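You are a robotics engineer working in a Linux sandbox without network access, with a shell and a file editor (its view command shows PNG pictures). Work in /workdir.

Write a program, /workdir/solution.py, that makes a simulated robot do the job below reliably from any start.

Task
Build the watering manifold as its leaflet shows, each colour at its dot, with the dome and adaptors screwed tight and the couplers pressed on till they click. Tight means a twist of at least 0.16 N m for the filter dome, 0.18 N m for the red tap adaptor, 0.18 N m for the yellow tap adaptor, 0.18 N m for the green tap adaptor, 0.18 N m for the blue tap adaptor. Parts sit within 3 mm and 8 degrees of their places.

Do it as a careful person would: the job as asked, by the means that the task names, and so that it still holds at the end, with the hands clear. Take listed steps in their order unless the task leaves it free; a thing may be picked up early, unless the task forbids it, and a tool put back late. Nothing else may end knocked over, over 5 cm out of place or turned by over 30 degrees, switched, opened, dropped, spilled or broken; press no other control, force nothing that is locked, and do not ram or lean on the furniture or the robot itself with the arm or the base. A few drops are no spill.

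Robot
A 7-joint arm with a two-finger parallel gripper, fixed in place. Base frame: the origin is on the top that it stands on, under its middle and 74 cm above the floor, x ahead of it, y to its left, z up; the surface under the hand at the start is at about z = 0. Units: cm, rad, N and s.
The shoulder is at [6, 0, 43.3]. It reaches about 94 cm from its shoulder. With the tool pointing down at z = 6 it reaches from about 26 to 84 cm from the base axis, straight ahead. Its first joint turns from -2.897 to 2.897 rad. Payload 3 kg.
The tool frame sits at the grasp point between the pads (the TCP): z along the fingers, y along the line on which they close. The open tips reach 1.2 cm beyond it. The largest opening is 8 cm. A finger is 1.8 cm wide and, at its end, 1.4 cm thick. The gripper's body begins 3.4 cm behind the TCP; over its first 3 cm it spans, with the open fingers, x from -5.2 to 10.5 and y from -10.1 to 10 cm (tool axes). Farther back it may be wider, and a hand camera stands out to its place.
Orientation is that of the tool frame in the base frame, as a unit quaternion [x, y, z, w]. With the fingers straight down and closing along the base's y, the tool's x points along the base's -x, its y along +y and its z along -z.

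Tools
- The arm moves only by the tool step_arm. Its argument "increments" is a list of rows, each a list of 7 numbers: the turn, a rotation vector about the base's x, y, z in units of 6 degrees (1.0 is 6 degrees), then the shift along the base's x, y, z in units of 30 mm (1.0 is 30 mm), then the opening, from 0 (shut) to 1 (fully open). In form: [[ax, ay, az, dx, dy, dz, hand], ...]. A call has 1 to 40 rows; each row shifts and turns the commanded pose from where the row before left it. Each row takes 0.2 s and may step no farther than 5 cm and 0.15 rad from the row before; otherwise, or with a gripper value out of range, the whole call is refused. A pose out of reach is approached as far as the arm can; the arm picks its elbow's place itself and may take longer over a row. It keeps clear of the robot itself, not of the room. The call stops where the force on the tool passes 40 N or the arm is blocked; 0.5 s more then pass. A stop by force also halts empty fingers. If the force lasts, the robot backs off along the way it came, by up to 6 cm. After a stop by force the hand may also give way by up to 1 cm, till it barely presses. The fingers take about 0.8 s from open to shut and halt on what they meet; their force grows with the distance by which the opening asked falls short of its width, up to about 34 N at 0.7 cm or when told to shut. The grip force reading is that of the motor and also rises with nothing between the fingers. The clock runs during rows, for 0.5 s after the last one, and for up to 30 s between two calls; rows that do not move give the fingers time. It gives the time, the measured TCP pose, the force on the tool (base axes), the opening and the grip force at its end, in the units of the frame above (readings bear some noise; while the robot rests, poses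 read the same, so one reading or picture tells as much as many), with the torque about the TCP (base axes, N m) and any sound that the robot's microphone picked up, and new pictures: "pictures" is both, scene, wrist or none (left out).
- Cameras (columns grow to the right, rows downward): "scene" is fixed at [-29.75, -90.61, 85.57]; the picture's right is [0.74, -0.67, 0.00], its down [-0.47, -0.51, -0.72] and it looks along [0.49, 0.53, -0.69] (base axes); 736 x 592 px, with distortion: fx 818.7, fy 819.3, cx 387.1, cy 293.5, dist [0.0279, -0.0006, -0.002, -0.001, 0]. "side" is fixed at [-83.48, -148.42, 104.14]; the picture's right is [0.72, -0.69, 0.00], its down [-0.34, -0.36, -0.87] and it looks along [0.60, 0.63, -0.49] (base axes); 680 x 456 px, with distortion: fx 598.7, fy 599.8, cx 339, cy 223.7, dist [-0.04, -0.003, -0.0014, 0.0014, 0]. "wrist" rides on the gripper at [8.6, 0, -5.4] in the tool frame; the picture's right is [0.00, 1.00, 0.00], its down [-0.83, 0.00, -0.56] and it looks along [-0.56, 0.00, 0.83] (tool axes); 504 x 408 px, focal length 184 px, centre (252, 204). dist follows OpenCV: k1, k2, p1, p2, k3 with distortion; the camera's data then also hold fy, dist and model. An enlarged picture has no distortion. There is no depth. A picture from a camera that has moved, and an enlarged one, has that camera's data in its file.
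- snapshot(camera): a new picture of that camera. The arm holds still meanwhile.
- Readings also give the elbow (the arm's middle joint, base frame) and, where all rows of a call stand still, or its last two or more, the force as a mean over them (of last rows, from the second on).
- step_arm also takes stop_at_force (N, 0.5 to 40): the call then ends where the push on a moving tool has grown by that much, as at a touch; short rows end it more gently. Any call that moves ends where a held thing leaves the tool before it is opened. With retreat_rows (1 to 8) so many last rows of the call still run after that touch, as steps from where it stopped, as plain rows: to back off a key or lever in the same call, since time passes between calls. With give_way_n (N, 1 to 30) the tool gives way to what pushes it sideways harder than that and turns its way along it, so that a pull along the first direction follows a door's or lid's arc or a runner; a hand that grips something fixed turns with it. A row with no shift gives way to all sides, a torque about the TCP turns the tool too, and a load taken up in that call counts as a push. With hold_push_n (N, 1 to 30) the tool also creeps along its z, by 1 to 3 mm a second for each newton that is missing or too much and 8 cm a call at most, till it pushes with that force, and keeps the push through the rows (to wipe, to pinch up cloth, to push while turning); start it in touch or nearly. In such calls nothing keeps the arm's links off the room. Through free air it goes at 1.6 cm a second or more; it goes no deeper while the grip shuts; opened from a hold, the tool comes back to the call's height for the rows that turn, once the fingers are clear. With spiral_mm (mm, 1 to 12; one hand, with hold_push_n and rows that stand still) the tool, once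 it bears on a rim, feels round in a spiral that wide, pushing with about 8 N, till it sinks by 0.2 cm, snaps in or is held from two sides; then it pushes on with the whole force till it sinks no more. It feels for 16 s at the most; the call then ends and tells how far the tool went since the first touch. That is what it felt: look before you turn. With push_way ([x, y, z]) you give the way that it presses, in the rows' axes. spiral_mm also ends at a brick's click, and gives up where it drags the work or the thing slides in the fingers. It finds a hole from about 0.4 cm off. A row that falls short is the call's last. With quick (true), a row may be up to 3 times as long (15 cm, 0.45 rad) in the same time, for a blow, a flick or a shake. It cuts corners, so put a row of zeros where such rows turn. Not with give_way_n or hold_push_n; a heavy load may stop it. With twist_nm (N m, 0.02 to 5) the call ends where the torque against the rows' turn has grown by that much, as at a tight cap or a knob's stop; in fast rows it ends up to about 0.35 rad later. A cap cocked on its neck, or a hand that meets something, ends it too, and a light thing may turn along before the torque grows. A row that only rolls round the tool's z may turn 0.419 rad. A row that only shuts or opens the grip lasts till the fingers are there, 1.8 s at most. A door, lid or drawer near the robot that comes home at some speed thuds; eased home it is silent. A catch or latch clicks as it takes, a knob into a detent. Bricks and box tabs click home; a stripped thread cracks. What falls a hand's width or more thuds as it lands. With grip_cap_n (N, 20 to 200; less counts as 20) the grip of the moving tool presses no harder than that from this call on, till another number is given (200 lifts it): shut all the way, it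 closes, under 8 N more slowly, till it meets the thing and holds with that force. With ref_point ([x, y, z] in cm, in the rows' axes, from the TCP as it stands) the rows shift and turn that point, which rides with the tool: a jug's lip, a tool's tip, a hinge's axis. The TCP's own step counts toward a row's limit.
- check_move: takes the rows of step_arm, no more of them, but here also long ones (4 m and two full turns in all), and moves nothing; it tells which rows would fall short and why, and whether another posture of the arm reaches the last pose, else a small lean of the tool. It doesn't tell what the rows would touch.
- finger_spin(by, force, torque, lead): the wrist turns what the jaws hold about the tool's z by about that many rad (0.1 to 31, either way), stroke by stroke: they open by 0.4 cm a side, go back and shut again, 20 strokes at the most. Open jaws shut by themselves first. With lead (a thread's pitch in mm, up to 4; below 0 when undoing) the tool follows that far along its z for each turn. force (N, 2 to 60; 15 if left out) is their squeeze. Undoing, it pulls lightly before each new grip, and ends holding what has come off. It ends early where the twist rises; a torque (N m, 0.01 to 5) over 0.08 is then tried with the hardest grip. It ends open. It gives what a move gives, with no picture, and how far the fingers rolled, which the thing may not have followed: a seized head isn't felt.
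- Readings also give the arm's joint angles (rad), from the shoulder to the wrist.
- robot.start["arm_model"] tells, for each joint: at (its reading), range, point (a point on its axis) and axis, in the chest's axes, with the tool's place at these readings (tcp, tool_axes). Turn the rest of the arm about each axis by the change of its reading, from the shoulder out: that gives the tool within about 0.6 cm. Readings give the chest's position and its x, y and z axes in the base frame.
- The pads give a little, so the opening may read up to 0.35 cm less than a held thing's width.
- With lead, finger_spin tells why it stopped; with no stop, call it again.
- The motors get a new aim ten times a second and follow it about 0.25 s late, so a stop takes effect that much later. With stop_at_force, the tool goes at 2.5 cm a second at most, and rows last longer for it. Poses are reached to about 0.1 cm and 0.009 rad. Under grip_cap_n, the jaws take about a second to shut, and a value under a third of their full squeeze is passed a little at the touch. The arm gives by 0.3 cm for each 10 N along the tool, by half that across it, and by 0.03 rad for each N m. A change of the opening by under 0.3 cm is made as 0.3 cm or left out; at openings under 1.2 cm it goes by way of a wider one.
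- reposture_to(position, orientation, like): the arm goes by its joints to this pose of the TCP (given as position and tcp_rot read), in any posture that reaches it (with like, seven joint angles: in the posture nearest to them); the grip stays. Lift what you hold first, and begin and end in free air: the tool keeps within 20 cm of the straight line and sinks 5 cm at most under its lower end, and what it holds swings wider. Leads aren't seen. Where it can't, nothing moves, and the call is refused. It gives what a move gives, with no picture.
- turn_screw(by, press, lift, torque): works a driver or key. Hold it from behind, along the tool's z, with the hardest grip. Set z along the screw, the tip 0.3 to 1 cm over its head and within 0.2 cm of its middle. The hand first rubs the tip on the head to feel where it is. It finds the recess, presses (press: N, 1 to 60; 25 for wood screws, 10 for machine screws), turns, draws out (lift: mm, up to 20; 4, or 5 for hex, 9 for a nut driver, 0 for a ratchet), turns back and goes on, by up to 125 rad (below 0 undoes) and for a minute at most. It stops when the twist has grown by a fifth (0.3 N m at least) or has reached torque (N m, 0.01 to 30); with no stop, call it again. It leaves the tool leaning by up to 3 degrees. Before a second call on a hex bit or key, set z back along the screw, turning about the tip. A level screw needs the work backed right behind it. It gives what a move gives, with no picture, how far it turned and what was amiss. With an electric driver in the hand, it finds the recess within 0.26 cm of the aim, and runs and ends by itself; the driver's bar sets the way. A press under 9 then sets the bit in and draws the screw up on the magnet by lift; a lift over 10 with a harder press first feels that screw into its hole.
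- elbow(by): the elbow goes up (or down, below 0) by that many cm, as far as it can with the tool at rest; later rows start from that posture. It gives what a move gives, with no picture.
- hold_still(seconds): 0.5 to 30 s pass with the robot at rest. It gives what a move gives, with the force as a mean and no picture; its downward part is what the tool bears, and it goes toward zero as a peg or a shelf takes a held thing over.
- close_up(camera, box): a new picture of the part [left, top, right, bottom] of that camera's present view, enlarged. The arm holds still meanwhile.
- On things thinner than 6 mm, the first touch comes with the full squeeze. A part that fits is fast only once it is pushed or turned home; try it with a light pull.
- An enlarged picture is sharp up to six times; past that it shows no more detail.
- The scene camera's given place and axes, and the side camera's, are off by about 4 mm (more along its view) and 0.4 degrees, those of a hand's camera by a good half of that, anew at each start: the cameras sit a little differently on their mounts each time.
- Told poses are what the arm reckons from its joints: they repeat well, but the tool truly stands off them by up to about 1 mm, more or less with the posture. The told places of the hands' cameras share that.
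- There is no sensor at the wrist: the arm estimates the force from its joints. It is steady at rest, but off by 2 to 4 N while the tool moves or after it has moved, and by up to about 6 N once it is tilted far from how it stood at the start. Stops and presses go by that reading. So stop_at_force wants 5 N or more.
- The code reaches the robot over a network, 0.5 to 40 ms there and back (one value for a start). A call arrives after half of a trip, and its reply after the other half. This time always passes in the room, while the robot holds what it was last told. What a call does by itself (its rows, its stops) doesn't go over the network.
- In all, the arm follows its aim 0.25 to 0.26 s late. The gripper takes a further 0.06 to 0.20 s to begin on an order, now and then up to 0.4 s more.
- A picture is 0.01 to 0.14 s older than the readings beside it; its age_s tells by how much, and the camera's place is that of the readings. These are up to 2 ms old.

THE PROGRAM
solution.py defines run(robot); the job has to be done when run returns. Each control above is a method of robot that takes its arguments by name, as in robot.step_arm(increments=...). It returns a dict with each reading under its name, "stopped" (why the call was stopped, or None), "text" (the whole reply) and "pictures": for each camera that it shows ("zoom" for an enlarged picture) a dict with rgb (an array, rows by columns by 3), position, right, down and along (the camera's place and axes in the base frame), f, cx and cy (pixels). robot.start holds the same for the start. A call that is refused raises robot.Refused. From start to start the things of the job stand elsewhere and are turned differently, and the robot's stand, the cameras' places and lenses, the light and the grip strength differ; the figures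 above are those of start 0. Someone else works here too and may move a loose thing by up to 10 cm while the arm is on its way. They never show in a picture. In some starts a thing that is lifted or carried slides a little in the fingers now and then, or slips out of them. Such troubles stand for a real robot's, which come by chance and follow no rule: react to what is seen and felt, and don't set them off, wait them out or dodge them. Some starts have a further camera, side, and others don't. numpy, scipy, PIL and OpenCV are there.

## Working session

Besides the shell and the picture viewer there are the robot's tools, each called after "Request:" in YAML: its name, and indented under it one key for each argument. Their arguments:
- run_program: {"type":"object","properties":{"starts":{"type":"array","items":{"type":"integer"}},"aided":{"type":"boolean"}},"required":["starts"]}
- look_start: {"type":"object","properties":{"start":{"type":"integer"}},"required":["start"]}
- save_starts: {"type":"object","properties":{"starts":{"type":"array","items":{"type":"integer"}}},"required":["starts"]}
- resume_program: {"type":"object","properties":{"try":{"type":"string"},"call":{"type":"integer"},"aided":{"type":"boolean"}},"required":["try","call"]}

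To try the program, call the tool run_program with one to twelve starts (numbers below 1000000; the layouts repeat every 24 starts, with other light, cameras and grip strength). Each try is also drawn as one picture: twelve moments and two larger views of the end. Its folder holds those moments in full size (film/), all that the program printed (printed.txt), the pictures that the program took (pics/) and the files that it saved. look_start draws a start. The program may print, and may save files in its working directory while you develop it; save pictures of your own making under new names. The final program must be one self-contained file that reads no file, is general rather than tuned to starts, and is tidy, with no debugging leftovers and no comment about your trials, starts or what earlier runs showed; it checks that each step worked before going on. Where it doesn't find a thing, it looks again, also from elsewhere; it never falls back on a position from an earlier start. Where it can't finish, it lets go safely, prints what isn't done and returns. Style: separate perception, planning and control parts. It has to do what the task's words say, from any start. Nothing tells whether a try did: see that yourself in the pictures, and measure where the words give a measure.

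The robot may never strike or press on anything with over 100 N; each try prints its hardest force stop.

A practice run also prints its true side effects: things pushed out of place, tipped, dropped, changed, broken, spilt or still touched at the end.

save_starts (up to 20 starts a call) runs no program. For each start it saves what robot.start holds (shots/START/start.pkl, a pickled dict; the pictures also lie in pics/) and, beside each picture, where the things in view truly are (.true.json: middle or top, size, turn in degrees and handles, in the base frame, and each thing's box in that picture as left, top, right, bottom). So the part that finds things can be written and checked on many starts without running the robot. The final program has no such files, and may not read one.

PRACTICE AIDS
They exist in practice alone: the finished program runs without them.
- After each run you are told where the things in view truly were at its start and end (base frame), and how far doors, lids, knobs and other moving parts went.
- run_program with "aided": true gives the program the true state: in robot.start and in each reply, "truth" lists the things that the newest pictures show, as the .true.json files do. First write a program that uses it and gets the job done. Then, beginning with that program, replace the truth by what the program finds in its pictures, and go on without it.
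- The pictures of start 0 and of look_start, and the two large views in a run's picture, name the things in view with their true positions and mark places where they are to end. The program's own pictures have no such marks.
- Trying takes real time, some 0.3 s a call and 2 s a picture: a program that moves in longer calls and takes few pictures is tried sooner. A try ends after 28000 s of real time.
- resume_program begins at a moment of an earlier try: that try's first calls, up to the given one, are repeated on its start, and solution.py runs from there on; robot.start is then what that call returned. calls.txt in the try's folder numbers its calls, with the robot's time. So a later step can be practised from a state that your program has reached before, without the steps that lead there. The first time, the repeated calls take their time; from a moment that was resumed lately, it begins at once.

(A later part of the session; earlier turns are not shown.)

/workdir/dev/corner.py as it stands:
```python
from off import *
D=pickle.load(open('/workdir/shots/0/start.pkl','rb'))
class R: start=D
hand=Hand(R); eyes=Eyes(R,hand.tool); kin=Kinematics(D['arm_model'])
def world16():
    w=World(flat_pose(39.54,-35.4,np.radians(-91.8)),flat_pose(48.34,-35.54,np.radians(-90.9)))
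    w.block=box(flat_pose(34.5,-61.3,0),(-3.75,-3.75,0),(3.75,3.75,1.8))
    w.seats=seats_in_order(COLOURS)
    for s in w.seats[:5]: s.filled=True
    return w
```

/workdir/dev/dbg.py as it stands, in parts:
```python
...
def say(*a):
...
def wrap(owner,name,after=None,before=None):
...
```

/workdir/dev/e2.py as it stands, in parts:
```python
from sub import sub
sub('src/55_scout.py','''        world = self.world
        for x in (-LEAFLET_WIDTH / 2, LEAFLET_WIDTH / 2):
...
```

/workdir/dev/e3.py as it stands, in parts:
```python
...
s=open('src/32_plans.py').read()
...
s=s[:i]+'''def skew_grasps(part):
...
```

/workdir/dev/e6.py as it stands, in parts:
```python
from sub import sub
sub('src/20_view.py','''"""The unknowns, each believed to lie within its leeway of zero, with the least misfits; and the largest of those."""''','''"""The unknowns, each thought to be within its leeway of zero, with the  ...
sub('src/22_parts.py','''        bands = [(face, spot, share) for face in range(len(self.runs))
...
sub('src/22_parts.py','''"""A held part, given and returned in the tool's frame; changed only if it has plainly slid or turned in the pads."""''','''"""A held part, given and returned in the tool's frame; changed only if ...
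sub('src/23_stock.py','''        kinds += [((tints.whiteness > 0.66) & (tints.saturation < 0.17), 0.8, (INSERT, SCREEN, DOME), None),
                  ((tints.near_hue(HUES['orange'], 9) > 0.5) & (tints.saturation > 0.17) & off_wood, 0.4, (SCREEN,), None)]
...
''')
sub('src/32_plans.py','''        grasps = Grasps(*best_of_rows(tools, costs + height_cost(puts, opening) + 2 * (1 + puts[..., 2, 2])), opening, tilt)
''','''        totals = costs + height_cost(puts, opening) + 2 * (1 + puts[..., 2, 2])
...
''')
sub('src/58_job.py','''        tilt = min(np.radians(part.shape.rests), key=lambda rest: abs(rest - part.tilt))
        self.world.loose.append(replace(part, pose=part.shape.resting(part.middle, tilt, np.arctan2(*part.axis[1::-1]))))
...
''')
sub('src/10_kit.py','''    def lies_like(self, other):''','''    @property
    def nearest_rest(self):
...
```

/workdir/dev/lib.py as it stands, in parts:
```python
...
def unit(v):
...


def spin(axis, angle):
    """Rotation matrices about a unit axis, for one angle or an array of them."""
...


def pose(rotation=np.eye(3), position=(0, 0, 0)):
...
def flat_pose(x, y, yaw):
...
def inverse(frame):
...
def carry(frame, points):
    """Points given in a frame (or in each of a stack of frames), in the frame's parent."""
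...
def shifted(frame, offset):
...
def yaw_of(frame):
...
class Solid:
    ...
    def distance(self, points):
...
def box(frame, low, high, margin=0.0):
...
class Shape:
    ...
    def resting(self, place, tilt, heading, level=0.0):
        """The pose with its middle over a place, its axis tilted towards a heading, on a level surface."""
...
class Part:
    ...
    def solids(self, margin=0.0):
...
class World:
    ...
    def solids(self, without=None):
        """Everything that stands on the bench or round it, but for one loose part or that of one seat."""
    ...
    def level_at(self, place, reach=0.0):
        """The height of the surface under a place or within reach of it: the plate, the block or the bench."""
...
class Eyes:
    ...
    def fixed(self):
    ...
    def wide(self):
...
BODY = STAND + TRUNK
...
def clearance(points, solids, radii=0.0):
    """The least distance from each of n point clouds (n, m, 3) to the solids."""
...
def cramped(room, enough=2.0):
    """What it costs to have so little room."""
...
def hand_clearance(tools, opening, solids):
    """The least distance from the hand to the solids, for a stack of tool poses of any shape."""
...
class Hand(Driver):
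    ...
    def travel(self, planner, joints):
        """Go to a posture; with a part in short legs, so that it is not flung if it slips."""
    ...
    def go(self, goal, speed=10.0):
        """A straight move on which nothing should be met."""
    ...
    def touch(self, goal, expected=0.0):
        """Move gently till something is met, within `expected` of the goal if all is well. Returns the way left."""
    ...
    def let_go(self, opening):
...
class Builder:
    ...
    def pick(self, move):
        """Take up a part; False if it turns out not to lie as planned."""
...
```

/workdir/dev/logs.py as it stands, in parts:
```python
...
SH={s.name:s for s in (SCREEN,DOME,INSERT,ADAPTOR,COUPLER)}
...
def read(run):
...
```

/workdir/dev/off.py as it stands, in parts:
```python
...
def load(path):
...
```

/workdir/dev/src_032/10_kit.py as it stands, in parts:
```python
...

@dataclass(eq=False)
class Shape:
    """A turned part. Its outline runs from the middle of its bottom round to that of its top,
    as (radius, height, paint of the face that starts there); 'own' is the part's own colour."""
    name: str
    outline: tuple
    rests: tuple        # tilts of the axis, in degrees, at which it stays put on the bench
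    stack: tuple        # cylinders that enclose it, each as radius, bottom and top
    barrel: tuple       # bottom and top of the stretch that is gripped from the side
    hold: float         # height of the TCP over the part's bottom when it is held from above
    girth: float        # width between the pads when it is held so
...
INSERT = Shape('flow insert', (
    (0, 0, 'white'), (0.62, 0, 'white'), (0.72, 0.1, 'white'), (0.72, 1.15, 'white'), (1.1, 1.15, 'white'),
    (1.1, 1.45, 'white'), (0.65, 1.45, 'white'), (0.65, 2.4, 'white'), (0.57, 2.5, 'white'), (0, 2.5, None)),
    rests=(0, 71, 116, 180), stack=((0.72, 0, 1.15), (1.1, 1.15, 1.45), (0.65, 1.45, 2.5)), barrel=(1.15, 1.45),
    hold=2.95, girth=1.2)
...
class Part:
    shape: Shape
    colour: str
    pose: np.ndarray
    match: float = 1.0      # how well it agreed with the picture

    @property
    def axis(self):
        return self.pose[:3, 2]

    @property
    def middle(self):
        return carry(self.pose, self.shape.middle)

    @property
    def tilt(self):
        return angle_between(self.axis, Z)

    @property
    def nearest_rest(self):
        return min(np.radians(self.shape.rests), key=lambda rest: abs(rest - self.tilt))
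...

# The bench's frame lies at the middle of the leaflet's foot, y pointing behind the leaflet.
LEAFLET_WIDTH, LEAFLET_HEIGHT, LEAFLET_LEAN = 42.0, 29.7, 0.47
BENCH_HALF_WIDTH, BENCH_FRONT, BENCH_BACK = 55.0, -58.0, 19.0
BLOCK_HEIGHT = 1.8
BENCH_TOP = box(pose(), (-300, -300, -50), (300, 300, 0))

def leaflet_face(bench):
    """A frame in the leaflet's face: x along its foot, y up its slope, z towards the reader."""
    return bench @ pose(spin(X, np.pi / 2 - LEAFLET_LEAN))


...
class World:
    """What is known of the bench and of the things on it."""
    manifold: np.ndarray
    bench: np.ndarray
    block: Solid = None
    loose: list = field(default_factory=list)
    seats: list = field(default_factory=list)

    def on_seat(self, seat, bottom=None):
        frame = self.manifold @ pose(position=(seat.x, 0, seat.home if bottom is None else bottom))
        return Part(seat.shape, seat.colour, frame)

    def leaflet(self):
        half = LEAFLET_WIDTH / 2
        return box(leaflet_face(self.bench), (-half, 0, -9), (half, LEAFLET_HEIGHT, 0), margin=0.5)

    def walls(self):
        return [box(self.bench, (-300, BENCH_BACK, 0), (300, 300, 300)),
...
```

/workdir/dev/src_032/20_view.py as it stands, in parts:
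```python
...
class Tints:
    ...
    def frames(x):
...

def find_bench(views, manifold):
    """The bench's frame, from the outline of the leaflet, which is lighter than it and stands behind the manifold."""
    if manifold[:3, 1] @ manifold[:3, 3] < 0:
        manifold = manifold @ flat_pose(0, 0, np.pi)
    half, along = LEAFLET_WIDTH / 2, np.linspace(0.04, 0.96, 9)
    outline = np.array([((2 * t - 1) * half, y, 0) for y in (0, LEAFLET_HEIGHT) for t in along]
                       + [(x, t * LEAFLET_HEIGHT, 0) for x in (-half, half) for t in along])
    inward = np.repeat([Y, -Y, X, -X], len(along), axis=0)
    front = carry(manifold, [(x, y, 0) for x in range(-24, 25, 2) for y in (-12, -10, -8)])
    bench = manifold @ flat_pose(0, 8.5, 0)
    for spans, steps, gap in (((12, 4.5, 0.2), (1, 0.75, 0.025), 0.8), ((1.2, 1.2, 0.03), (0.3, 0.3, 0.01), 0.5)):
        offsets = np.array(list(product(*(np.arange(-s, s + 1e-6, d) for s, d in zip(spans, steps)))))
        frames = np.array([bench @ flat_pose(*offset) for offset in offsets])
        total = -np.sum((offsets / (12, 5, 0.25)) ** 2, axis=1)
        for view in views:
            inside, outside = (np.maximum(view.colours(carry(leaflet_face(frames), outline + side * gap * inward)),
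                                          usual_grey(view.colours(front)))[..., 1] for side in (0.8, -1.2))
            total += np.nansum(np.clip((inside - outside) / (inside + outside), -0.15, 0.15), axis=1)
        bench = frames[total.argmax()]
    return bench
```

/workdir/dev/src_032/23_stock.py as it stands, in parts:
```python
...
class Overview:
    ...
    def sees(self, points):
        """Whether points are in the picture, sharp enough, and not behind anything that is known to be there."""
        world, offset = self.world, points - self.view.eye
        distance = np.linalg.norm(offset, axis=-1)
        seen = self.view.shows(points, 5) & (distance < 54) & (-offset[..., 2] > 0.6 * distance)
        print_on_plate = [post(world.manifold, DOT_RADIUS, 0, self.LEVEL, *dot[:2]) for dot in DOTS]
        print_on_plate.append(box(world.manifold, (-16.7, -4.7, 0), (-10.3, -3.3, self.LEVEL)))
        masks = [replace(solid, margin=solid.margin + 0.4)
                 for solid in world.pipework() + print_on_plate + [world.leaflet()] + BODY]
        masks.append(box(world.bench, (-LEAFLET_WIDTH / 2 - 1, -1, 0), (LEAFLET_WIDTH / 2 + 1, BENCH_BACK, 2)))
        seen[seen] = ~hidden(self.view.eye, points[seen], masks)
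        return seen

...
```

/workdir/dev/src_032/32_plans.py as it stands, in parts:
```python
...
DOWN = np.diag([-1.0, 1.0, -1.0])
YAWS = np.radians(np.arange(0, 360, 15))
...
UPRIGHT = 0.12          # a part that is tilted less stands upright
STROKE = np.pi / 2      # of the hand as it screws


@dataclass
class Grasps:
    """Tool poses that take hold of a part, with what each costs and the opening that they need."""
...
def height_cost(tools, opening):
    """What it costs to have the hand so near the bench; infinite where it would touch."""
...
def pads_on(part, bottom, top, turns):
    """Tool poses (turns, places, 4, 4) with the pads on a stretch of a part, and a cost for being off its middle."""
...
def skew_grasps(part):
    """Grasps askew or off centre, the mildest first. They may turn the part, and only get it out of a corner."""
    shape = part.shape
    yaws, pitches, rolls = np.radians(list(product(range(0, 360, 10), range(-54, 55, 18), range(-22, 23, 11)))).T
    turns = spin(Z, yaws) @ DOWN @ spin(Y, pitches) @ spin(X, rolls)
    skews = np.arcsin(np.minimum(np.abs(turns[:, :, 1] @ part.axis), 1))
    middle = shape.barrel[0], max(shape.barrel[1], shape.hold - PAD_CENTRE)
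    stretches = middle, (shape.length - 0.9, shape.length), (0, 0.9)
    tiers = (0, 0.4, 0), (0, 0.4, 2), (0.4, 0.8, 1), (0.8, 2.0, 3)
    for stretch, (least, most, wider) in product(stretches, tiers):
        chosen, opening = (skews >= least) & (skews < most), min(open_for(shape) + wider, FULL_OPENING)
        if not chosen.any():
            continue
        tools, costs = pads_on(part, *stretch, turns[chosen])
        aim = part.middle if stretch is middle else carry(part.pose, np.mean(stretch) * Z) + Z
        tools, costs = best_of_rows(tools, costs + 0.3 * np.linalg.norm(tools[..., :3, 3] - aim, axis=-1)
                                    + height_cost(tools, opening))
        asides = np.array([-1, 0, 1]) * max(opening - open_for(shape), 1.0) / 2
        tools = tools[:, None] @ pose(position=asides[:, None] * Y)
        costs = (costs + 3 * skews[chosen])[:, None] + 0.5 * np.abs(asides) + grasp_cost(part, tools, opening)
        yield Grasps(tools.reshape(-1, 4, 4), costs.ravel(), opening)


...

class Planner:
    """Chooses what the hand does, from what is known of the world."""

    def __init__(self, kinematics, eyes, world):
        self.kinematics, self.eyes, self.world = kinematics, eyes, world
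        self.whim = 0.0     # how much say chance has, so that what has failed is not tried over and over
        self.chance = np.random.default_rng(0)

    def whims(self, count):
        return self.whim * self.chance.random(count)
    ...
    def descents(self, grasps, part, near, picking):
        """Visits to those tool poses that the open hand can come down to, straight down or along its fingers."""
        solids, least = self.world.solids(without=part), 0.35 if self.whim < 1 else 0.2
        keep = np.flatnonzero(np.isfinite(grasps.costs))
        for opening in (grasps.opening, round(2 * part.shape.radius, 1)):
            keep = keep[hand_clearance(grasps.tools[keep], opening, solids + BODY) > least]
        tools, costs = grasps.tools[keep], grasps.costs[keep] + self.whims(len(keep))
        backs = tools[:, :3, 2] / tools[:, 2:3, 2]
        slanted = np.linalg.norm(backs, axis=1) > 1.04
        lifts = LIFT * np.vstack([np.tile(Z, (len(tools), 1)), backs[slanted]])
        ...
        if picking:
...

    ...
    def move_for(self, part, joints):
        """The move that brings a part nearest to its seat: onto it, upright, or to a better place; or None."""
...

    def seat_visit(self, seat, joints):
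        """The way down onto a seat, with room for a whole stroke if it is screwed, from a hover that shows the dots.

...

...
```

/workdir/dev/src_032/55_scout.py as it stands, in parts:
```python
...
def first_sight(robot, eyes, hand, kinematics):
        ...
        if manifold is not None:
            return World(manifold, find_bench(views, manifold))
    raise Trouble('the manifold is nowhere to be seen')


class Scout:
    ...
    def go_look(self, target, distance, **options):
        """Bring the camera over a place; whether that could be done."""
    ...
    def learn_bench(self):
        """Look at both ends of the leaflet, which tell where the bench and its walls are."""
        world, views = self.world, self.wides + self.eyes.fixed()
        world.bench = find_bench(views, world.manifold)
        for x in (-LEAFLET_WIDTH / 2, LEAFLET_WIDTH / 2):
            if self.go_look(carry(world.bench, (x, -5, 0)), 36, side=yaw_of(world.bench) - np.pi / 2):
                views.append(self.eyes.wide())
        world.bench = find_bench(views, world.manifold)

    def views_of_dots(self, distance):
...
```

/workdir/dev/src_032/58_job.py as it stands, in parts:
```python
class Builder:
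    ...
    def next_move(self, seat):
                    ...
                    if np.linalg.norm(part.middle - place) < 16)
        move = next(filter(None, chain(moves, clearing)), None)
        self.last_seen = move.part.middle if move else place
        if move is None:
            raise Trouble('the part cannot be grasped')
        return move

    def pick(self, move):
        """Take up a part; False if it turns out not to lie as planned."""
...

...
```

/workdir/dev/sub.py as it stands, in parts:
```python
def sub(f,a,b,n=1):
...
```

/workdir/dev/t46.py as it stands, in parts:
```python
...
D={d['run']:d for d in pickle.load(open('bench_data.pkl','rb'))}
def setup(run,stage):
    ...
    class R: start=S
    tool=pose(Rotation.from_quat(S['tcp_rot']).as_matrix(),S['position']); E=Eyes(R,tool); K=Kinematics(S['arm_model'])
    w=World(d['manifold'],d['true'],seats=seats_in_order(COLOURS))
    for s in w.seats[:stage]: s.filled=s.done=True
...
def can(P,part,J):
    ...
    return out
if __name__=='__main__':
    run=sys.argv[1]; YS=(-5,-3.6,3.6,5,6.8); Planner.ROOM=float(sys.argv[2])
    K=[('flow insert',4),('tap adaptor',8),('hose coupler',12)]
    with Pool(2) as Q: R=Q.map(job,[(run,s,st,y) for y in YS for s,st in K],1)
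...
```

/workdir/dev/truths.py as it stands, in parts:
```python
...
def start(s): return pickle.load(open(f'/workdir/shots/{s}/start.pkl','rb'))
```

```bash
cd /workdir/dev; cat > t74.py <<'E'
from logs import *
import sys
from multiprocessing import Pool
from t46 import setup,can,D
def job(a):
    run,shape,stage,y=a; shape=SH[shape]; P,J=setup(run,stage); w=P.world; rng=np.random.default_rng(int(y*10+1000)); out=[]
    P.whim=1.4; P.whims=lambda n: np.zeros(n)
    m=w.manifold if w.manifold[:3,1]@w.manifold[:3,3]>0 else w.manifold@flat_pose(0,0,np.pi)
    b0,m0=w.bench,w.manifold
    for x in np.linspace(-18,18,8):
        for tries in range(30):
            p=carry(m,(x+rng.uniform(-2,2),y,0)); t=np.radians(rng.choice([r for r in shape.rests if r not in(180,)]+[shape.rests[1]]*2))
            part=Part(shape,None,shape.resting(p,t,rng.uniform(0,6.28),w.level_at(p)))
            sol=[replace(s,margin=0) for s in w.solids()]
            if min(s.distance(carry(part.pose,shape.hull)).min() for s in sol)>-0.05: break
        else: out.append('   '); continue
        w.loose=[part]; r=can(P,part,J)
        if r=='.':
            w.bench=b0@flat_pose(0,2.2,0); r+=can(P,part,J); w.bench=b0
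            d=-3.5*m[:3,1]; w.manifold=shifted(m0,d); p2=replace(part,pose=shifted(part.pose,d*(w.level_at(p+d)>0 and y<5.5))); w.loose=[p2]; r+=can(P,p2,J); w.manifold=m0
        out.append(r.ljust(3)); w.loose=[]
    return ' '.join(out)
if __name__=='__main__':
    if len(sys.argv)<2: print([(k,np.round(carry(inverse(d['true']),d['manifold'][:3,3])[:2],1).tolist()) for k,d in list(D.items())[:40]]); sys.exit()
    run=sys.argv[1]; YS=(3.6,5,6.8)
    K=[('flow insert',4),('tap adaptor',8),('hose coupler',12)]
    with Pool(2) as Q: R=Q.map(job,[(run,s,st,y) for y in YS for s,st in K],1)
    for i,y in enumerate(YS): print('%5.1f'%y,' | '.join(R[3*i:3*i+3]))
E
export OMP_NUM_THREADS=1 OPENBLAS_NUM_THREADS=1; python t74.py
```

```text
[('023_start1', [1.2, -7.8]), ('023_start2', [1.2, -8.1]), ('023_start33', [-5.3, -9.7]), ('023_start37', [0.8, -8.0]), ('023_start5', [-2.1, -8.3]), ('023_start6', [0.7, -8.2]), ('023_start8', [-1.5, -8.2]), ('024_start37', [0.9, -7.9]), ('025_start10', [-2.7, -8.0]), ('025_start11', [0.0, -9.4]), ('025_start2', [1.2, -8.1]), ('025_start3', [3.3, -7.2]), ('025_start37', [0.9, -7.9]), ('025_start4', [-4.9, -9.3]), ('025_start6', [0.7, -8.2]), ('025_start7', [0.1, -8.3]), ('026_start12', [2.5, -9.1]), ('026_start13', [0.9, -7.9]), ('026_start2', [1.2, -8.1]), ('026_start24', [-2.5, -8.8]), ('026_start25', [1.2, -7.9]), ('026_start27', [3.3, -7.3]), ('026_start30', [0.7, -8.3]), ('026_start31', [0.1, -8.2]), ('026_start49', [1.3, -7.9]), ('026_start9', [-5.2, -9.6]), ('027_start72', [-2.5, -8.8]), ('027_start73', [1.1, -7.9]), ('027_start75', [3.1, -7.2]), ('027_start76', [-4.9, -9.2]), ('027_start77', [-2.3, -8.3]), ('027_start78', [0.8, -8.3]), ('027_start79', [0.2, -8.5]), ('027_start80', [-1.4, -8.4]), ('027_start82', [-2.8, -8.1]), ('027_start83',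 [0.1, -9.3])]
```

```bash
cd /workdir/dev; export OMP_NUM_THREADS=1 OPENBLAS_NUM_THREADS=1; for r in 025_start2 025_start3 026_start24; do echo $r; timeout 180 python t74.py $r; done
```

```text
025_start2
025_start3
026_start24
  3.6 S   ... S   S   ... k   k   k   | k   ... S   S   S   k   T   k   | T   k   k   k   k   k   k   T  
  5.0 k   S   k   T   k   S   k   T   | S   k   T   k   S   k   T   k   | T   k   T   k   k   T   k   k  
  6.8 k   ... ..k k   ... .k. k   .k. | S   k   k   S   k   S           | S   k   ... k   ... k          
```

```bash
cd /workdir/dev; cat > p10.py <<'E'
from sub import sub
sub('src/10_kit.py','''    seats: list = field(default_factory=list)

''','''    seats: list = field(default_factory=list)
    slid: np.ndarray = field(default_factory=pose)      # the leaflet's foot in the bench's frame

''')
sub('src/10_kit.py','''# The bench's frame lies at the middle of the leaflet's foot, y pointing behind the leaflet.''',
'''# The bench's frame lies where the middle of the leaflet's foot is at the start, y pointing behind the leaflet.''')
sub('src/10_kit.py','''def leaflet_face(bench):''','''def leaflet_face(foot):''')
sub('src/10_kit.py','''    return bench @ pose(spin(X, np.pi / 2 - LEAFLET_LEAN))''','''    return foot @ pose(spin(X, np.pi / 2 - LEAFLET_LEAN))''')
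sub('src/10_kit.py','''    def leaflet(self):
        half = LEAFLET_WIDTH / 2
        return box(leaflet_face(self.bench), (-half''','''    @property
    def foot(self):
        return self.bench @ self.slid

    def leaflet(self):
        half = LEAFLET_WIDTH / 2
        return box(leaflet_face(self.foot), (-half''')
sub('src/23_stock.py','''box(world.bench, (-LEAFLET_WIDTH / 2 - 1''','''box(world.foot, (-LEAFLET_WIDTH / 2 - 1''')
sub('src/20_view.py','''def find_bench(views, manifold):
    """The bench's frame, from the outline of the leaflet, which is lighter than it and stands behind the manifold."""''',
'''def find_leaflet(views, manifold):
    """The frame at the leaflet's foot, from its outline. It is lighter than the bench and stands behind the manifold."""''')
sub('src/20_view.py','''    bench = manifold @ flat_pose(0, 8.5, 0)''','''    foot = manifold @ flat_pose(0, 8.5, 0)''')
sub('src/20_view.py','''np.array([bench @ flat_pose(*offset)''','''np.array([foot @ flat_pose(*offset)''')
sub('src/20_view.py','''        bench = frames[total.argmax()]
    return bench''','''        foot = frames[total.argmax()]
    return foot''')
sub('src/20_view.py','''from its outline. It is lighter than the bench and stands behind the manifold."""''','''from its outline, which is light and stands behind the manifold."""''')
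sub('src/55_scout.py','''World(manifold, find_bench(views, manifold))''','''World(manifold, find_leaflet(views, manifold))''')
sub('src/55_scout.py','''        """Look at both ends of the leaflet, which tell where the bench and its walls are."""
        world, views = self.world, self.wides + self.eyes.fixed()
        world.bench = find_bench(views, world.manifold)
        for x in (-LEAFLET_WIDTH / 2, LEAFLET_WIDTH / 2):
            if self.go_look(carry(world.bench, (x, -5, 0)), 36, side=yaw_of(world.bench) - np.pi / 2):
                views.append(self.eyes.wide())
        world.bench = find_bench(views, world.manifold)
''','''        """Find the leaflet, which tells where the bench and its walls are."""
        world, views = self.world, self.wides + self.eyes.fixed()
        world.bench = find_leaflet(views, world.manifold)
        world.bench = find_leaflet(views + self.views_of_leaflet(), world.manifold)

    def follow_leaflet(self):
        world = self.world
        world.slid = inverse(world.bench) @ find_leaflet(self.views_of_leaflet() + self.eyes.fixed(), world.manifold)

    def views_of_leaflet(self):
        foot = self.world.foot
        return [self.eyes.wide() for x in (-LEAFLET_WIDTH / 2, LEAFLET_WIDTH / 2)
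                if self.go_look(carry(foot, (x, -5, 0)), 36, side=yaw_of(foot) - np.pi / 2)]
''')
sub('src/32_plans.py','''STROKE = np.pi / 2      # of the hand as it screws
''','''STROKE = np.pi / 2      # of the hand as it screws
FINGERTIP = 1.2         # beyond the TCP
SLANTS = np.array([spin(Z, yaw) @ DOWN @ spin(Y, pitch) @ spin(X, roll) for yaw, pitch, roll in np.radians(
    list(product(range(0, 360, 10), range(-54, 55, 18), range(-22, 23, 11))))])
''')
sub('src/32_plans.py','''    yaws, pitches, rolls = np.radians(list(product(range(0, 360, 10), range(-54, 55, 18), range(-22, 23, 11)))).T
    turns = spin(Z, yaws) @ DOWN @ spin(Y, pitches) @ spin(X, rolls)
    skews = np.arcsin(np.minimum(np.abs(turns[:, :, 1] @ part.axis), 1))''','''    skews = np.arcsin(np.minimum(np.abs(SLANTS[:, :, 1] @ part.axis), 1))''')
sub('src/32_plans.py','''pads_on(part, *stretch, turns[chosen])''','''pads_on(part, *stretch, SLANTS[chosen])''')
sub('src/32_plans.py','''class Planner:
''','''@dataclass
class Push:
    """A level stroke of the shut fingers from where a visit ends, and how far it is to shift a thing."""
    start: Visit
    stroke: np.ndarray
    shift: np.ndarray


class Planner:
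''')
sub('src/32_plans.py','''(grasps.opening, round(2 * part.shape.radius, 1)):''','''(grasps.opening, round(2 * part.shape.radius, 1) if part else 0.0):''')
sub('src/32_plans.py','''    def seat_visit(self, seat, joints):''','''    def push(self, thing, others, points, shift, joints):
        """A push that shifts a thing by pressing on it near one of these points, clear of the others; or None."""
        run_up, spare = 3.0 * unit(shift), 1.7 * unit(shift)
        tools = pose(SLANTS, points[:, None] - run_up - FINGERTIP * SLANTS[:, :, 2]).reshape(-1, 4, 4)
        tools = tools[np.isfinite(height_cost(tools, 0.0))]
        tools = tools[hand_clearance(shifted(tools, run_up), 0.0, thing) < -0.3]
        room = np.min([hand_clearance(shifted(tools, share * (spare + shift)), 0.0, others + BODY)
                       for share in np.linspace(0.25, 1, 4)], axis=0)
        costs = np.where(room > 0.2, cramped(room) + 2 * (1 + tools[:, 2, 2]) + 0.1 * tools[:, 2, 3], np.inf)
        visits = self.descents(Grasps(tools, costs, 0.0), None, joints, picking=False)
        return Push(visits[0], spare + shift, shift) if visits else None

    def leaflet_push(self, part, joints):
        """A push that slides the leaflet a little along its foot, if that lets the hand get at a part; or None."""
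        world = self.world
        side = np.sign(carry(inverse(world.foot), part.middle)[0])
        way = -side * LEAFLET_LEEWAY - world.slid[0, 3]
        roomier = Planner(self.kinematics, self.eyes, replace(world, slid=shifted(world.slid, way * X)))
        if side * way > -1 or not roomier.move_for(part, joints):
            return None
        edge = carry(leaflet_face(world.foot), [(side * LEAFLET_WIDTH / 2, y, -1.3) for y in (5, 8, 11)])
        others = replace(world, slid=pose(position=-100 * Z)).solids()
        return self.push([world.leaflet()], others, edge, way * world.foot[:3, 0], joints)

    def part_push(self, part, joints):
        """A push that moves a part towards where there is more room; or None."""
        solids, hull = self.world.solids(without=part), carry(part.pose, part.shape.hull)
        shifts = 4.0 * spin(Z, YAWS + yaw_of(self.world.manifold)) @ X
        rooms = np.array([clearance(hull + share * shifts[:, None], solids) for share in np.linspace(0, 1, 5)])
        costs = np.where(rooms.min(axis=0) > np.minimum(rooms[0] - 0.3, 0), self.whims(len(shifts)) - rooms[-1], np.inf)
        for shift in shifts[np.argsort(costs)[:np.isfinite(costs).sum()]]:
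            back = part.middle + np.min((hull - part.middle) @ unit(shift)) * unit(shift)
            points = back + np.array([rise * Z + aside * np.cross(Z, unit(shift))
                                      for rise, aside in product((-0.5, 0, 0.5), (-0.7, 0, 0.7))])
            push = self.push(part.solids(), solids, points, shift, joints)
            if push:
                return push
        return None

    def seat_visit(self, seat, joints):''')
sub('src/10_kit.py','''BENCH_HALF_WIDTH,''','''LEAFLET_LEEWAY = 3.6    # by which it may be slid aside
BENCH_HALF_WIDTH,''') if False else None
s=open('src/10_kit.py').read()
s=s.replace("LEAFLET_WIDTH, LEAFLET_HEIGHT, LEAFLET_LEAN = 42.0, 29.7, 0.47\n","LEAFLET_WIDTH, LEAFLET_HEIGHT, LEAFLET_LEAN = 42.0, 29.7, 0.47\nLEAFLET_LEEWAY = 3.6    # by which it may be slid aside\n")
open('src/10_kit.py','w').write(s)
E
python p10.py; ./lib.sh; cat > t75.py <<'E'
from corner import *
w=world16(); part=Part(INSERT,None,INSERT.resting((56.76,-60.72),0,0)); w.loose=[part]
P=Planner(kin,eyes,w); J=hand.joints
for d in (2,2.5,3,3.6,4.2):
    w.slid=pose(position=(-d,0,0)); t=time.time(); m=P.move_for(part,J)
    print(d,'%.1fs'%(time.time()-t),m and (m.opening,m.pick.tool[:3,1],m.pick.tool[:3,2],m.pick.tool[:3,3],m.pick.cost,m.pick.joints,m.place and m.place.tool[:3,3]))
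w.slid=pose()
for f in (P.leaflet_push,P.part_push):
    t=time.time(); p=f(part,J); print('%.1fs'%(time.time()-t),p and (p.start.tool,p.start.lift,p.start.cost,p.stroke,p.shift))
E
OMP_NUM_THREADS=1 OPENBLAS_NUM_THREADS=1 python t75.py
```

```text
2 3.4s (np.float64(4.2), array([-0.91, -0.16, -0.37]), array([ 0.37,  0.07, -0.93]), array([ 56.64, -60.74,   2.78]), np.float64(8.866122591458058), array([-1.1 ,  1.24,  0.29,  1.07,  0.13,  0.71, -2.87]), array([ 25.97, -51.21,   2.78]))
2.5 3.1s (np.float64(4.2), array([-0.98,  0.  , -0.19]), array([ 0.19, -0.  , -0.98]), array([ 56.21, -60.72,   2.31]), np.float64(6.247075892416964), array([-1.09,  1.26,  0.32,  1.01, -0.2 ,  0.78, -2.45]), array([ 25.56, -51.05,   2.31]))
3 3.3s (np.float64(4.2), array([-0.98,  0.  , -0.19]), array([ 0.19, -0.  , -0.98]), array([ 56.21, -60.72,   2.31]), np.float64(5.305895483183958), array([-1.16,  1.29,  0.43,  1.01, -0.35,  0.8 , -2.39]), array([ 25.56, -51.05,   2.31]))
3.6 3.3s (np.float64(4.2), array([-0.98,  0.  , -0.19]), array([ 0.19, -0.  , -0.98]), array([ 56.21, -60.72,   2.31]), np.float64(5.07202317012421), array([-1.16,  1.29,  0.43,  1.01, -0.35,  0.8 , -2.39]), array([ 25.56, -51.05,   2.31]))
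4.2 3.5s (np.float64(4.2), array([-0.85,  0.49, -0.19]), array([ 0.17, -0.1 , -0.98]), array([ 56.71, -60.69,   2.4 ]), np.float64(4.933988798581954), array([-1.18,  1.28,  0.47,  1.06, -0.54,  0.73, -1.73]), array([ 26.05, -51.15,   2.4 ]))
9.9s (array([[  0.  ,   0.93,   0.37,  52.3 ],
       [  0.95,  -0.12,   0.29, -59.96],
       [  0.31,   0.36,  -0.88,   7.6 ],
       [  0.  ,   0.  ,   0.  ,   1.  ]]), array([0. , 0. , 6.5]), np.float64(2.1993630950339123), array([ 0.08,  5.3 , -0.  ]), array([ 0.06,  3.6 , -0.  ]))
63.2s None
```

```bash
cd /workdir/dev; cat > t76.py <<'E'
from logs import *
import sys
from t46 import setup,can,D
run=sys.argv[1]; out=[]
for y in (3.6,5,6.8):
  for name,stage in [('flow insert',4),('tap adaptor',8),('hose coupler',12)]:
    shape=SH[name]; P,J=setup(run,stage); w=P.world; rng=np.random.default_rng(int(y*10+1000)); P.whim=1.4; line=''
    m=w.manifold if w.manifold[:3,1]@w.manifold[:3,3]>0 else w.manifold@flat_pose(0,0,np.pi)
    for x in np.linspace(-18,18,8):
        for tries in range(30):
            p=carry(m,(x+rng.uniform(-2,2),y,0)); t=np.radians(rng.choice([r for r in shape.rests if r not in(180,)]+[shape.rests[1]]*2))
            part=Part(shape,None,shape.resting(p,t,rng.uniform(0,6.28),w.level_at(p)))
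            sol=[replace(s,margin=0) for s in w.solids()]
            if min(s.distance(carry(part.pose,shape.hull)).min() for s in sol)>-0.05: break
        else: line+=' '; continue
        w.loose=[part]; r=can(P,part,J); line+=r
        if r=='.': out.append((run,name,stage,part.pose)); pickle.dump(out,open(f'stuck_{run}.pkl','wb'))
    print(y,name,line,flush=True)
E
export OMP_NUM_THREADS=1 OPENBLAS_NUM_THREADS=1; (timeout 550 python t76.py 025_start2 > o1.txt &  timeout 550 python t76.py 026_start24 > o2.txt; wait); cat o1.txt o2.txt
```

```text
3.6 flow insert ..SS.kkk
3.6 tap adaptor kkSkSSkS
3.6 hose coupler kkkkkkkT
5 flow insert ..kTkSkT
5 tap adaptor k..kTkkS
5 hose coupler T.k.kkTS
6.8 flow insert ......SS
6.8 tap adaptor      SSS
6.8 hose coupler     kkkT
3.6 flow insert S.SS.kkk
3.6 tap adaptor k.SSSkTk
3.6 hose coupler TkkkkkkT
5 flow insert kSkTkSkT
5 tap adaptor S.kkTkkk
5 hose coupler T.TkkkTk
6.8 flow insert k..k..k.
6.8 tap adaptor SkkSkS  
6.8 hose coupler Skkkk.. 
```

```bash
cd /workdir/dev; cat > t77.py <<'E'
from logs import *
import sys
from t46 import setup,can,D
for run,name,stage,ps in pickle.load(open(f'stuck_{sys.argv[1]}.pkl','rb')):
    P,J=setup(run,stage); w=P.world; P.whim=1.4; part=Part(SH[name],None,ps); w.loose=[part]
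    m=w.manifold if w.manifold[:3,1]@w.manifold[:3,3]>0 else w.manifold@flat_pose(0,0,np.pi)
    t=time.time(); p=P.part_push(part,J); t=time.time()-t
    s='%-12s %s t%3d h%4d %4.1fs '%(name,carry(inverse(m),part.middle),np.degrees(part.tilt),np.degrees(np.arctan2(*(m[:3,:3].T@part.axis)[1::-1])),t)
    if p:
        p2=replace(part,pose=shifted(part.pose,p.shift)); w.loose=[p2]
        s+='shift %s z %s tip %.1f cost %.1f then %s'%(m[:3,:3].T@p.shift,m[:3,:3].T@p.start.tool[:3,2],carry(p.start.tool,1.2*Z)[2],p.start.cost,can(P,p2,J))
    print(s,flush=True)
E
export OMP_NUM_THREADS=1 OPENBLAS_NUM_THREADS=1; (timeout 560 python t77.py 025_start2 > o1.txt &  timeout 560 python t77.py 026_start24 > o2.txt; wait); cat o1.txt o2.txt
```

```text
flow insert  [-19.84   3.6    1.07] t 71 h-170 40.7s 
flow insert  [-13.37   3.6    2.75] t  0 h   0 125.4s 
flow insert  [3.96 3.6  2.59] t116 h 108 97.4s shift [4. 0. 0.] z [-0.19 -0.01 -0.98] tip 2.6 cost 4.4 then .
flow insert  [-19.66   5.     1.07] t 71 h-162 36.9s 
flow insert  [-11.74   5.     2.75] t  0 h   0 114.8s 
tap adaptor  [-12.02   5.     3.1 ] t 90 h  28 123.7s 
flow insert  [-13.37   3.6    2.75] t  0 h   0 154.2s 
flow insert  [3.96 3.6  2.59] t116 h 102 125.8s shift [4. 0. 0.] z [ 0.19 -0.05 -0.98] tip 2.6 cost 4.0 then .
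tap adaptor  [-14.69   3.6    3.1 ] t 90 h-176 203.2s shift [3.86 1.04 0.  ] z [ 0.35 -0.31 -0.88] tip 3.1 cost 5.3 then k
```

```bash
cd /workdir/dev; cat > p11.py <<'E'
from sub import sub
s=open('src/32_plans.py').read()
a=s.index("    def push(self, thing"); b=s.index("    def seat_visit(")
s=s[:a]+'''    def leaflet_push(self, part, joints):
        """Where the shut fingers start, and their stroke, to slide the leaflet from a part; None if that is no help."""
        world, face = self.world, leaflet_face(self.world.foot)
        side = np.sign(carry(inverse(face), part.middle)[0])
        way, inward = LEAFLET_LEEWAY + side * world.slid[0, 3], -side * face[:3, 0]
        roomier = Planner(self.kinematics, self.eyes, world.with_leaflet_slid(-side * way))
        if way < 1 or not roomier.move_for(part, joints):
            return None
        tips = carry(face, [(side * (LEAFLET_WIDTH / 2 + 3), y, -1.3) for y in (5, 8, 11)])
        turns = SLANTS[SLANTS[:, :, 2] @ face[:3, 2] < -0.5]
        tools = pose(turns, tips[:, None] - FINGERTIP * turns[:, :, 2]).reshape(-1, 4, 4)
        room = hand_clearance(shifted(tools, (way + 2) * inward), 0.0,
                              world.with_leaflet_slid(-side * (way + 2)).solids() + BODY)
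        costs = np.where(room > 0.5, cramped(room) + 0.1 * tools[:, 2, 3] + height_cost(tools, 0.0), np.inf)
        starts = self.descents(Grasps(tools, costs, 0.0), None, joints, picking=False)
        if not starts:
            return None
        gap = hand_clearance(starts[0].tool, 0.0, [replace(world.leaflet(), margin=0.0)])
        return starts[0], (gap + way) * inward

'''+s[b:]
a=s.index("@dataclass\nclass Push:"); b=s.index("class Planner:")
s=s[:a]+s[b:]
open('src/32_plans.py','w').write(s)
sub('src/10_kit.py','''    def leaflet(self):''','''    def with_leaflet_slid(self, by):
        return replace(self, slid=shifted(self.slid, by * X))

    def leaflet(self):''')
sub('src/10_kit.py','LEAFLET_LEEWAY = 3.6 ','LEAFLET_LEEWAY = 3.5 ')
sub('src/58_job.py','''        move = next(filter(None, chain(moves, clearing)), None)
''','''        move = next(filter(None, chain(moves, clearing)), None)
        if move is None and self.make_room(parts[0]):
            move = self.planner.move_for(parts[0], self.hand.joints)
''')
sub('src/58_job.py','''    def pick(self, move):''','''    def make_room(self, part):
        """Slide the leaflet a little aside if it is what keeps the hand from a part; whether it is."""
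        hand, push = self.hand, self.planner.leaflet_push(part, self.hand.joints)
        if push:
            start, stroke = push
            hand.let_go(0.0)
            hand.travel(self.planner, start.joints)
            if not hand.touch(start.tool):
                hand.touch(shifted(start.tool, stroke))
                hand.go(start.tool)
            hand.go(start.hover)
            self.scout.follow_leaflet()
        return bool(push)

    def pick(self, move):''')
E
python p11.py; ./lib.sh; awk 'length>120' src/*.py; cat > t75.py <<'E'
from corner import *
w=world16(); part=Part(INSERT,None,INSERT.resting((56.76,-60.72),0,0)); w.loose=[part]
P=Planner(kin,eyes,w); J=hand.joints
t=time.time(); p=P.leaflet_push(part,J); print('%.1fs'%(time.time()-t),p and (p[0].tool,p[0].lift,p[0].cost,p[1]))
E
OMP_NUM_THREADS=1 OPENBLAS_NUM_THREADS=1 python t75.py
cat >> dbg.py <<'E'
wrap(Scout,'follow_leaflet',lambda r,s: say('  LEAFLET slid',s.world.slid[:2,3],'%.1f'%np.degrees(yaw_of(s.world.foot)),[(np.array(t['centre'][:2])-carry(s.world.foot,(0,9.5,0))[:2],t['yaw']) for t in s.eyes.robot.snapshot(camera='wrist').get('truth',[]) if t['name']=='leaflet']))
wrap(Planner,'leaflet_push',lambda r,s,part,j: say('  PUSH',r and (r[0].tool[:3,3],r[0].tool[:3,2],r[1])))
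E
sed -i 's/\\|PULL/\\|PULL\\|PUSH\\|LEAFLET/' sum.sh; ./mk.sh dbg.py
```

```text
5.3s (array([[  0.  ,   0.93,   0.37,  52.3 ],
       [  0.95,  -0.12,   0.29, -59.96],
       [  0.31,   0.36,  -0.88,   7.6 ],
       [  0.  ,   0.  ,   0.  ,   1.  ]]), array([0. , 0. , 6.5]), np.float64(2.1899340940678824), array([ 0.09,  5.45, -0.  ]))
```

Request:
run_program:
  starts: [16,40,64,88]
  aided: true

```text
start 16: the program ran to its end; ended at 1547 s after 1032 calls; force stops 0; side effects: none; picture: runs/036_start16/film.png
truly, at the start (base frame, cm): watering manifold middle [39.5, -35.4, 3.8], turned -92.0 degrees; filter screen middle [41.8, -9.9, 3.0], turned -179.0 degrees; flow insert middle [24.9, -64.9, 1.3], turned -176.0 degrees; flow insert middle [17.4, -44.8, 1.3], turned 22.0 degrees; flow insert middle [56.8, -60.7, 1.3], turned 165.0 degrees; flow insert middle [44.0, -57.0, 1.3], turned 51.0 degrees; filter dome middle [25.7, -1.0, 2.4], turned -17.0 degrees; red tap adaptor middle [26.4, -10.2, 1.6], turned -136.0 degrees; red hose coupler middle [22.6, -54.5, 1.5], turned 162.0 degrees; yellow tap adaptor middle [11.7, -26.2, 1.6], turned 14.0 degrees; yellow hose coupler middle [23.8, -34.4, 1.5], turned 91.0 degrees; green tap adaptor middle [12.2, -17.4, 1.6], turned 32.0 degrees; green hose coupler middle [18.9, -69.5, 1.5], turned -177.0 degrees; blue tap adaptor middle [28.8, -25.7, 1.6], turned 116.0 degrees; blue hose coupler middle [23.4, -46.9, 1.5], turned -66.0 degrees; insert block middle [34.5, -61.3, 0.9], turned -90.0 degrees
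truly, at the end (base frame, cm): watering manifold middle [39.5, -35.3, 3.8], turned -92.0 degrees; filter screen middle [40.0, -21.9, 9.0], turned 61.0 degrees; flow insert middle [39.2, -42.3, 7.5], turned -87.0 degrees; flow insert middle [39.8, -29.3, 7.5], turned 141.0 degrees; flow insert middle [39.5, -35.8, 7.5], turned 79.0 degrees; filter dome middle [40.0, -21.8, 9.5], turned 130.0 degrees; red tap adaptor middle [39.7, -29.3, 8.9], turned -48.0 degrees; red hose coupler middle [39.7, -29.3, 12.1], turned -75.0 degrees; yellow tap adaptor middle [39.5, -35.8, 8.9], turned -62.0 degrees; yellow hose coupler middle [39.5, -35.8, 12.1], turned -45.0 degrees; green tap adaptor middle [39.2, -42.3, 8.9], turned -51.0 degrees; green hose coupler middle [39.2, -42.3, 12.1], turned -30.0 degrees; blue tap adaptor middle [39.0, -48.8, 8.9], turned 173.0 degrees; blue hose coupler middle [39.0, -48.8, 12.1], turned -135.0 degrees; insert block middle [34.5, -61.3, 0.9], turned -90.0 degrees; leaflet middle [58.0, -32.7, 13.3], turned -93.0 degrees
The manifold is built.

start 40: the program ran to its end; ended at 1526 s after 1031 calls; force stops 1, the hardest at 43 N; side effects: none; picture: runs/036_start40/film.png
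truly, at the start (base frame, cm): watering manifold middle [39.5, -35.4, 3.8], turned -92.0 degrees; filter screen middle [41.8, -9.9, 3.0], turned -179.0 degrees; flow insert middle [24.9, -64.9, 1.3], turned -176.0 degrees; flow insert middle [17.4, -44.8, 1.3], turned 22.0 degrees; flow insert middle [56.8, -60.7, 1.3], turned 165.0 degrees; flow insert middle [44.0, -57.0, 1.3], turned 51.0 degrees; filter dome middle [25.7, -1.0, 2.4], turned -17.0 degrees; red tap adaptor middle [26.4, -10.2, 1.6], turned -136.0 degrees; red hose coupler middle [22.6, -54.5, 1.5], turned 162.0 degrees; yellow tap adaptor middle [11.7, -26.2, 1.6], turned 14.0 degrees; yellow hose coupler middle [23.8, -34.4, 1.5], turned 91.0 degrees; green tap adaptor middle [12.2, -17.4, 1.6], turned 32.0 degrees; green hose coupler middle [18.9, -69.5, 1.5], turned -177.0 degrees; blue tap adaptor middle [28.8, -25.7, 1.6], turned 116.0 degrees; blue hose coupler middle [23.4, -46.9, 1.5], turned -66.0 degrees; leaflet middle [57.8, -35.6, 13.3], turned -91.0 degrees
truly, at the end (base frame, cm): watering manifold middle [39.5, -35.3, 3.8], turned -92.0 degrees; filter screen middle [40.0, -21.9, 9.0], turned 75.0 degrees; flow insert middle [39.4, -42.4, 7.5], turned -86.0 degrees; flow insert middle [39.8, -29.4, 7.5], turned 7.0 degrees; flow insert middle [39.2, -48.9, 7.5], turned 121.0 degrees; flow insert middle [39.6, -35.9, 7.5], turned 80.0 degrees; filter dome middle [39.9, -21.8, 9.5], turned 146.0 degrees; red tap adaptor middle [39.7, -29.3, 8.9], turned -32.0 degrees; red hose coupler middle [39.7, -29.3, 12.1], turned -76.0 degrees; yellow tap adaptor middle [39.5, -35.8, 8.9], turned -89.0 degrees; yellow hose coupler middle [39.5, -35.8, 12.1], turned -45.0 degrees; green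 tap adaptor middle [39.3, -42.3, 8.9], turned 139.0 degrees; green hose coupler middle [39.3, -42.3, 12.1], turned -18.0 degrees; blue tap adaptor middle [39.1, -48.8, 8.9], turned -138.0 degrees; blue hose coupler middle [39.1, -48.8, 12.1], turned 136.0 degrees; insert block middle [34.5, -61.3, 0.9], turned -90.0 degrees
The manifold is built.

start 64: the program ran to its end; ended at 1530 s after 1066 calls; force stops 1, the hardest at 44 N; side effects: none; picture: runs/036_start64/film.png
truly, at the start (base frame, cm): watering manifold middle [39.5, -35.4, 3.8], turned -92.0 degrees; filter screen middle [41.8, -9.9, 3.0], turned -179.0 degrees; flow insert middle [24.9, -64.9, 1.3], turned -176.0 degrees; flow insert middle [17.4, -44.8, 1.3], turned 22.0 degrees; flow insert middle [56.8, -60.7, 1.3], turned 165.0 degrees; flow insert middle [44.0, -57.0, 1.3], turned 51.0 degrees; filter dome middle [25.7, -1.0, 2.4], turned -17.0 degrees; red tap adaptor middle [26.4, -10.2, 1.6], turned -136.0 degrees; red hose coupler middle [22.6, -54.5, 1.5], turned 162.0 degrees; yellow tap adaptor middle [11.7, -26.2, 1.6], turned 14.0 degrees; yellow hose coupler middle [23.8, -34.4, 1.5], turned 91.0 degrees; green tap adaptor middle [12.2, -17.4, 1.6], turned 32.0 degrees; green hose coupler middle [18.9, -69.5, 1.5], turned -177.0 degrees; blue tap adaptor middle [28.8, -25.7, 1.6], turned 116.0 degrees; blue hose coupler middle [23.4, -46.9, 1.5], turned -66.0 degrees; leaflet middle [57.8, -35.6, 13.3], turned -91.0 degrees
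truly, at the end (base frame, cm): watering manifold middle [39.5, -35.3, 3.8], turned -92.0 degrees; filter screen middle [40.0, -21.8, 9.0], turned 106.0 degrees; flow insert middle [39.3, -42.3, 7.5], turned -147.0 degrees; flow insert middle [39.8, -29.3, 7.5], turned 141.0 degrees; flow insert middle [39.1, -48.8, 7.5], turned 105.0 degrees; flow insert middle [39.6, -35.8, 7.5], turned 38.0 degrees; filter dome middle [40.0, -21.8, 9.5], turned 146.0 degrees; red tap adaptor middle [39.7, -29.3, 8.9], turned -29.0 degrees; red hose coupler middle [39.7, -29.3, 12.1], turned -75.0 degrees; yellow tap adaptor middle [39.5, -35.8, 8.9], turned -43.0 degrees; yellow hose coupler middle [39.5, -35.8, 12.1], turned -45.0 degrees; green tap adaptor middle [39.3, -42.3, 8.9], turned 145.0 degrees; green hose coupler middle [39.3, -42.3, 12.1], turned -30.0 degrees; blue tap adaptor middle [39.1, -48.8, 8.9], turned -153.0 degrees; blue hose coupler middle [39.1, -48.8, 12.1], turned -134.0 degrees; insert block middle [34.5, -61.3, 0.9], turned -90.0 degrees
The manifold is built.

start 88: the program ran to its end; ended at 1572 s after 1065 calls; force stops 0; side effects: none; picture: runs/036_start88/film.png
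truly, at the start (base frame, cm): watering manifold middle [39.5, -35.4, 3.8], turned -92.0 degrees; filter screen middle [41.8, -9.9, 3.0], turned -179.0 degrees; flow insert middle [24.9, -64.9, 1.3], turned -176.0 degrees; flow insert middle [17.4, -44.8, 1.3], turned 22.0 degrees; flow insert middle [56.8, -60.7, 1.3], turned 165.0 degrees; flow insert middle [44.0, -57.0, 1.3], turned 51.0 degrees; filter dome middle [25.7, -1.0, 2.4], turned -17.0 degrees; red tap adaptor middle [26.4, -10.2, 1.6], turned -136.0 degrees; red hose coupler middle [22.6, -54.5, 1.5], turned 162.0 degrees; yellow tap adaptor middle [11.7, -26.2, 1.6], turned 14.0 degrees; yellow hose coupler middle [23.8, -34.4, 1.5], turned 91.0 degrees; green tap adaptor middle [12.2, -17.4, 1.6], turned 32.0 degrees; green hose coupler middle [18.9, -69.5, 1.5], turned -177.0 degrees; blue tap adaptor middle [28.8, -25.7, 1.6], turned 116.0 degrees; blue hose coupler middle [23.4, -46.9, 1.5], turned -66.0 degrees; insert block middle [34.5, -61.3, 0.9], turned -90.0 degrees
truly, at the end (base frame, cm): watering manifold middle [39.5, -35.4, 3.8], turned -92.0 degrees; filter screen middle [39.9, -21.9, 9.0], turned 76.0 degrees; flow insert middle [39.3, -42.4, 7.5], turned -85.0 degrees; flow insert middle [39.7, -29.4, 7.5], turned 96.0 degrees; flow insert middle [39.1, -48.9, 7.5], turned 105.0 degrees; flow insert middle [39.5, -35.9, 7.5], turned 80.0 degrees; filter dome middle [39.9, -21.9, 9.5], turned 131.0 degrees; red tap adaptor middle [39.7, -29.4, 8.9], turned -44.0 degrees; red hose coupler middle [39.7, -29.4, 12.1], turned -76.0 degrees; yellow tap adaptor middle [39.5, -35.9, 8.9], turned -89.0 degrees; yellow hose coupler middle [39.5, -35.9, 12.1], turned -47.0 degrees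; green tap adaptor middle [39.3, -42.4, 8.9], turned 169.0 degrees; green hose coupler middle [39.3, -42.4, 12.1], turned -30.0 degrees; blue tap adaptor middle [39.1, -48.9, 8.9], turned -150.0 degrees; blue hose coupler middle [39.1, -48.9, 12.1], turned -134.0 degrees; insert block middle [34.5, -61.3, 0.9], turned -90.0 degrees
The manifold is built.
```

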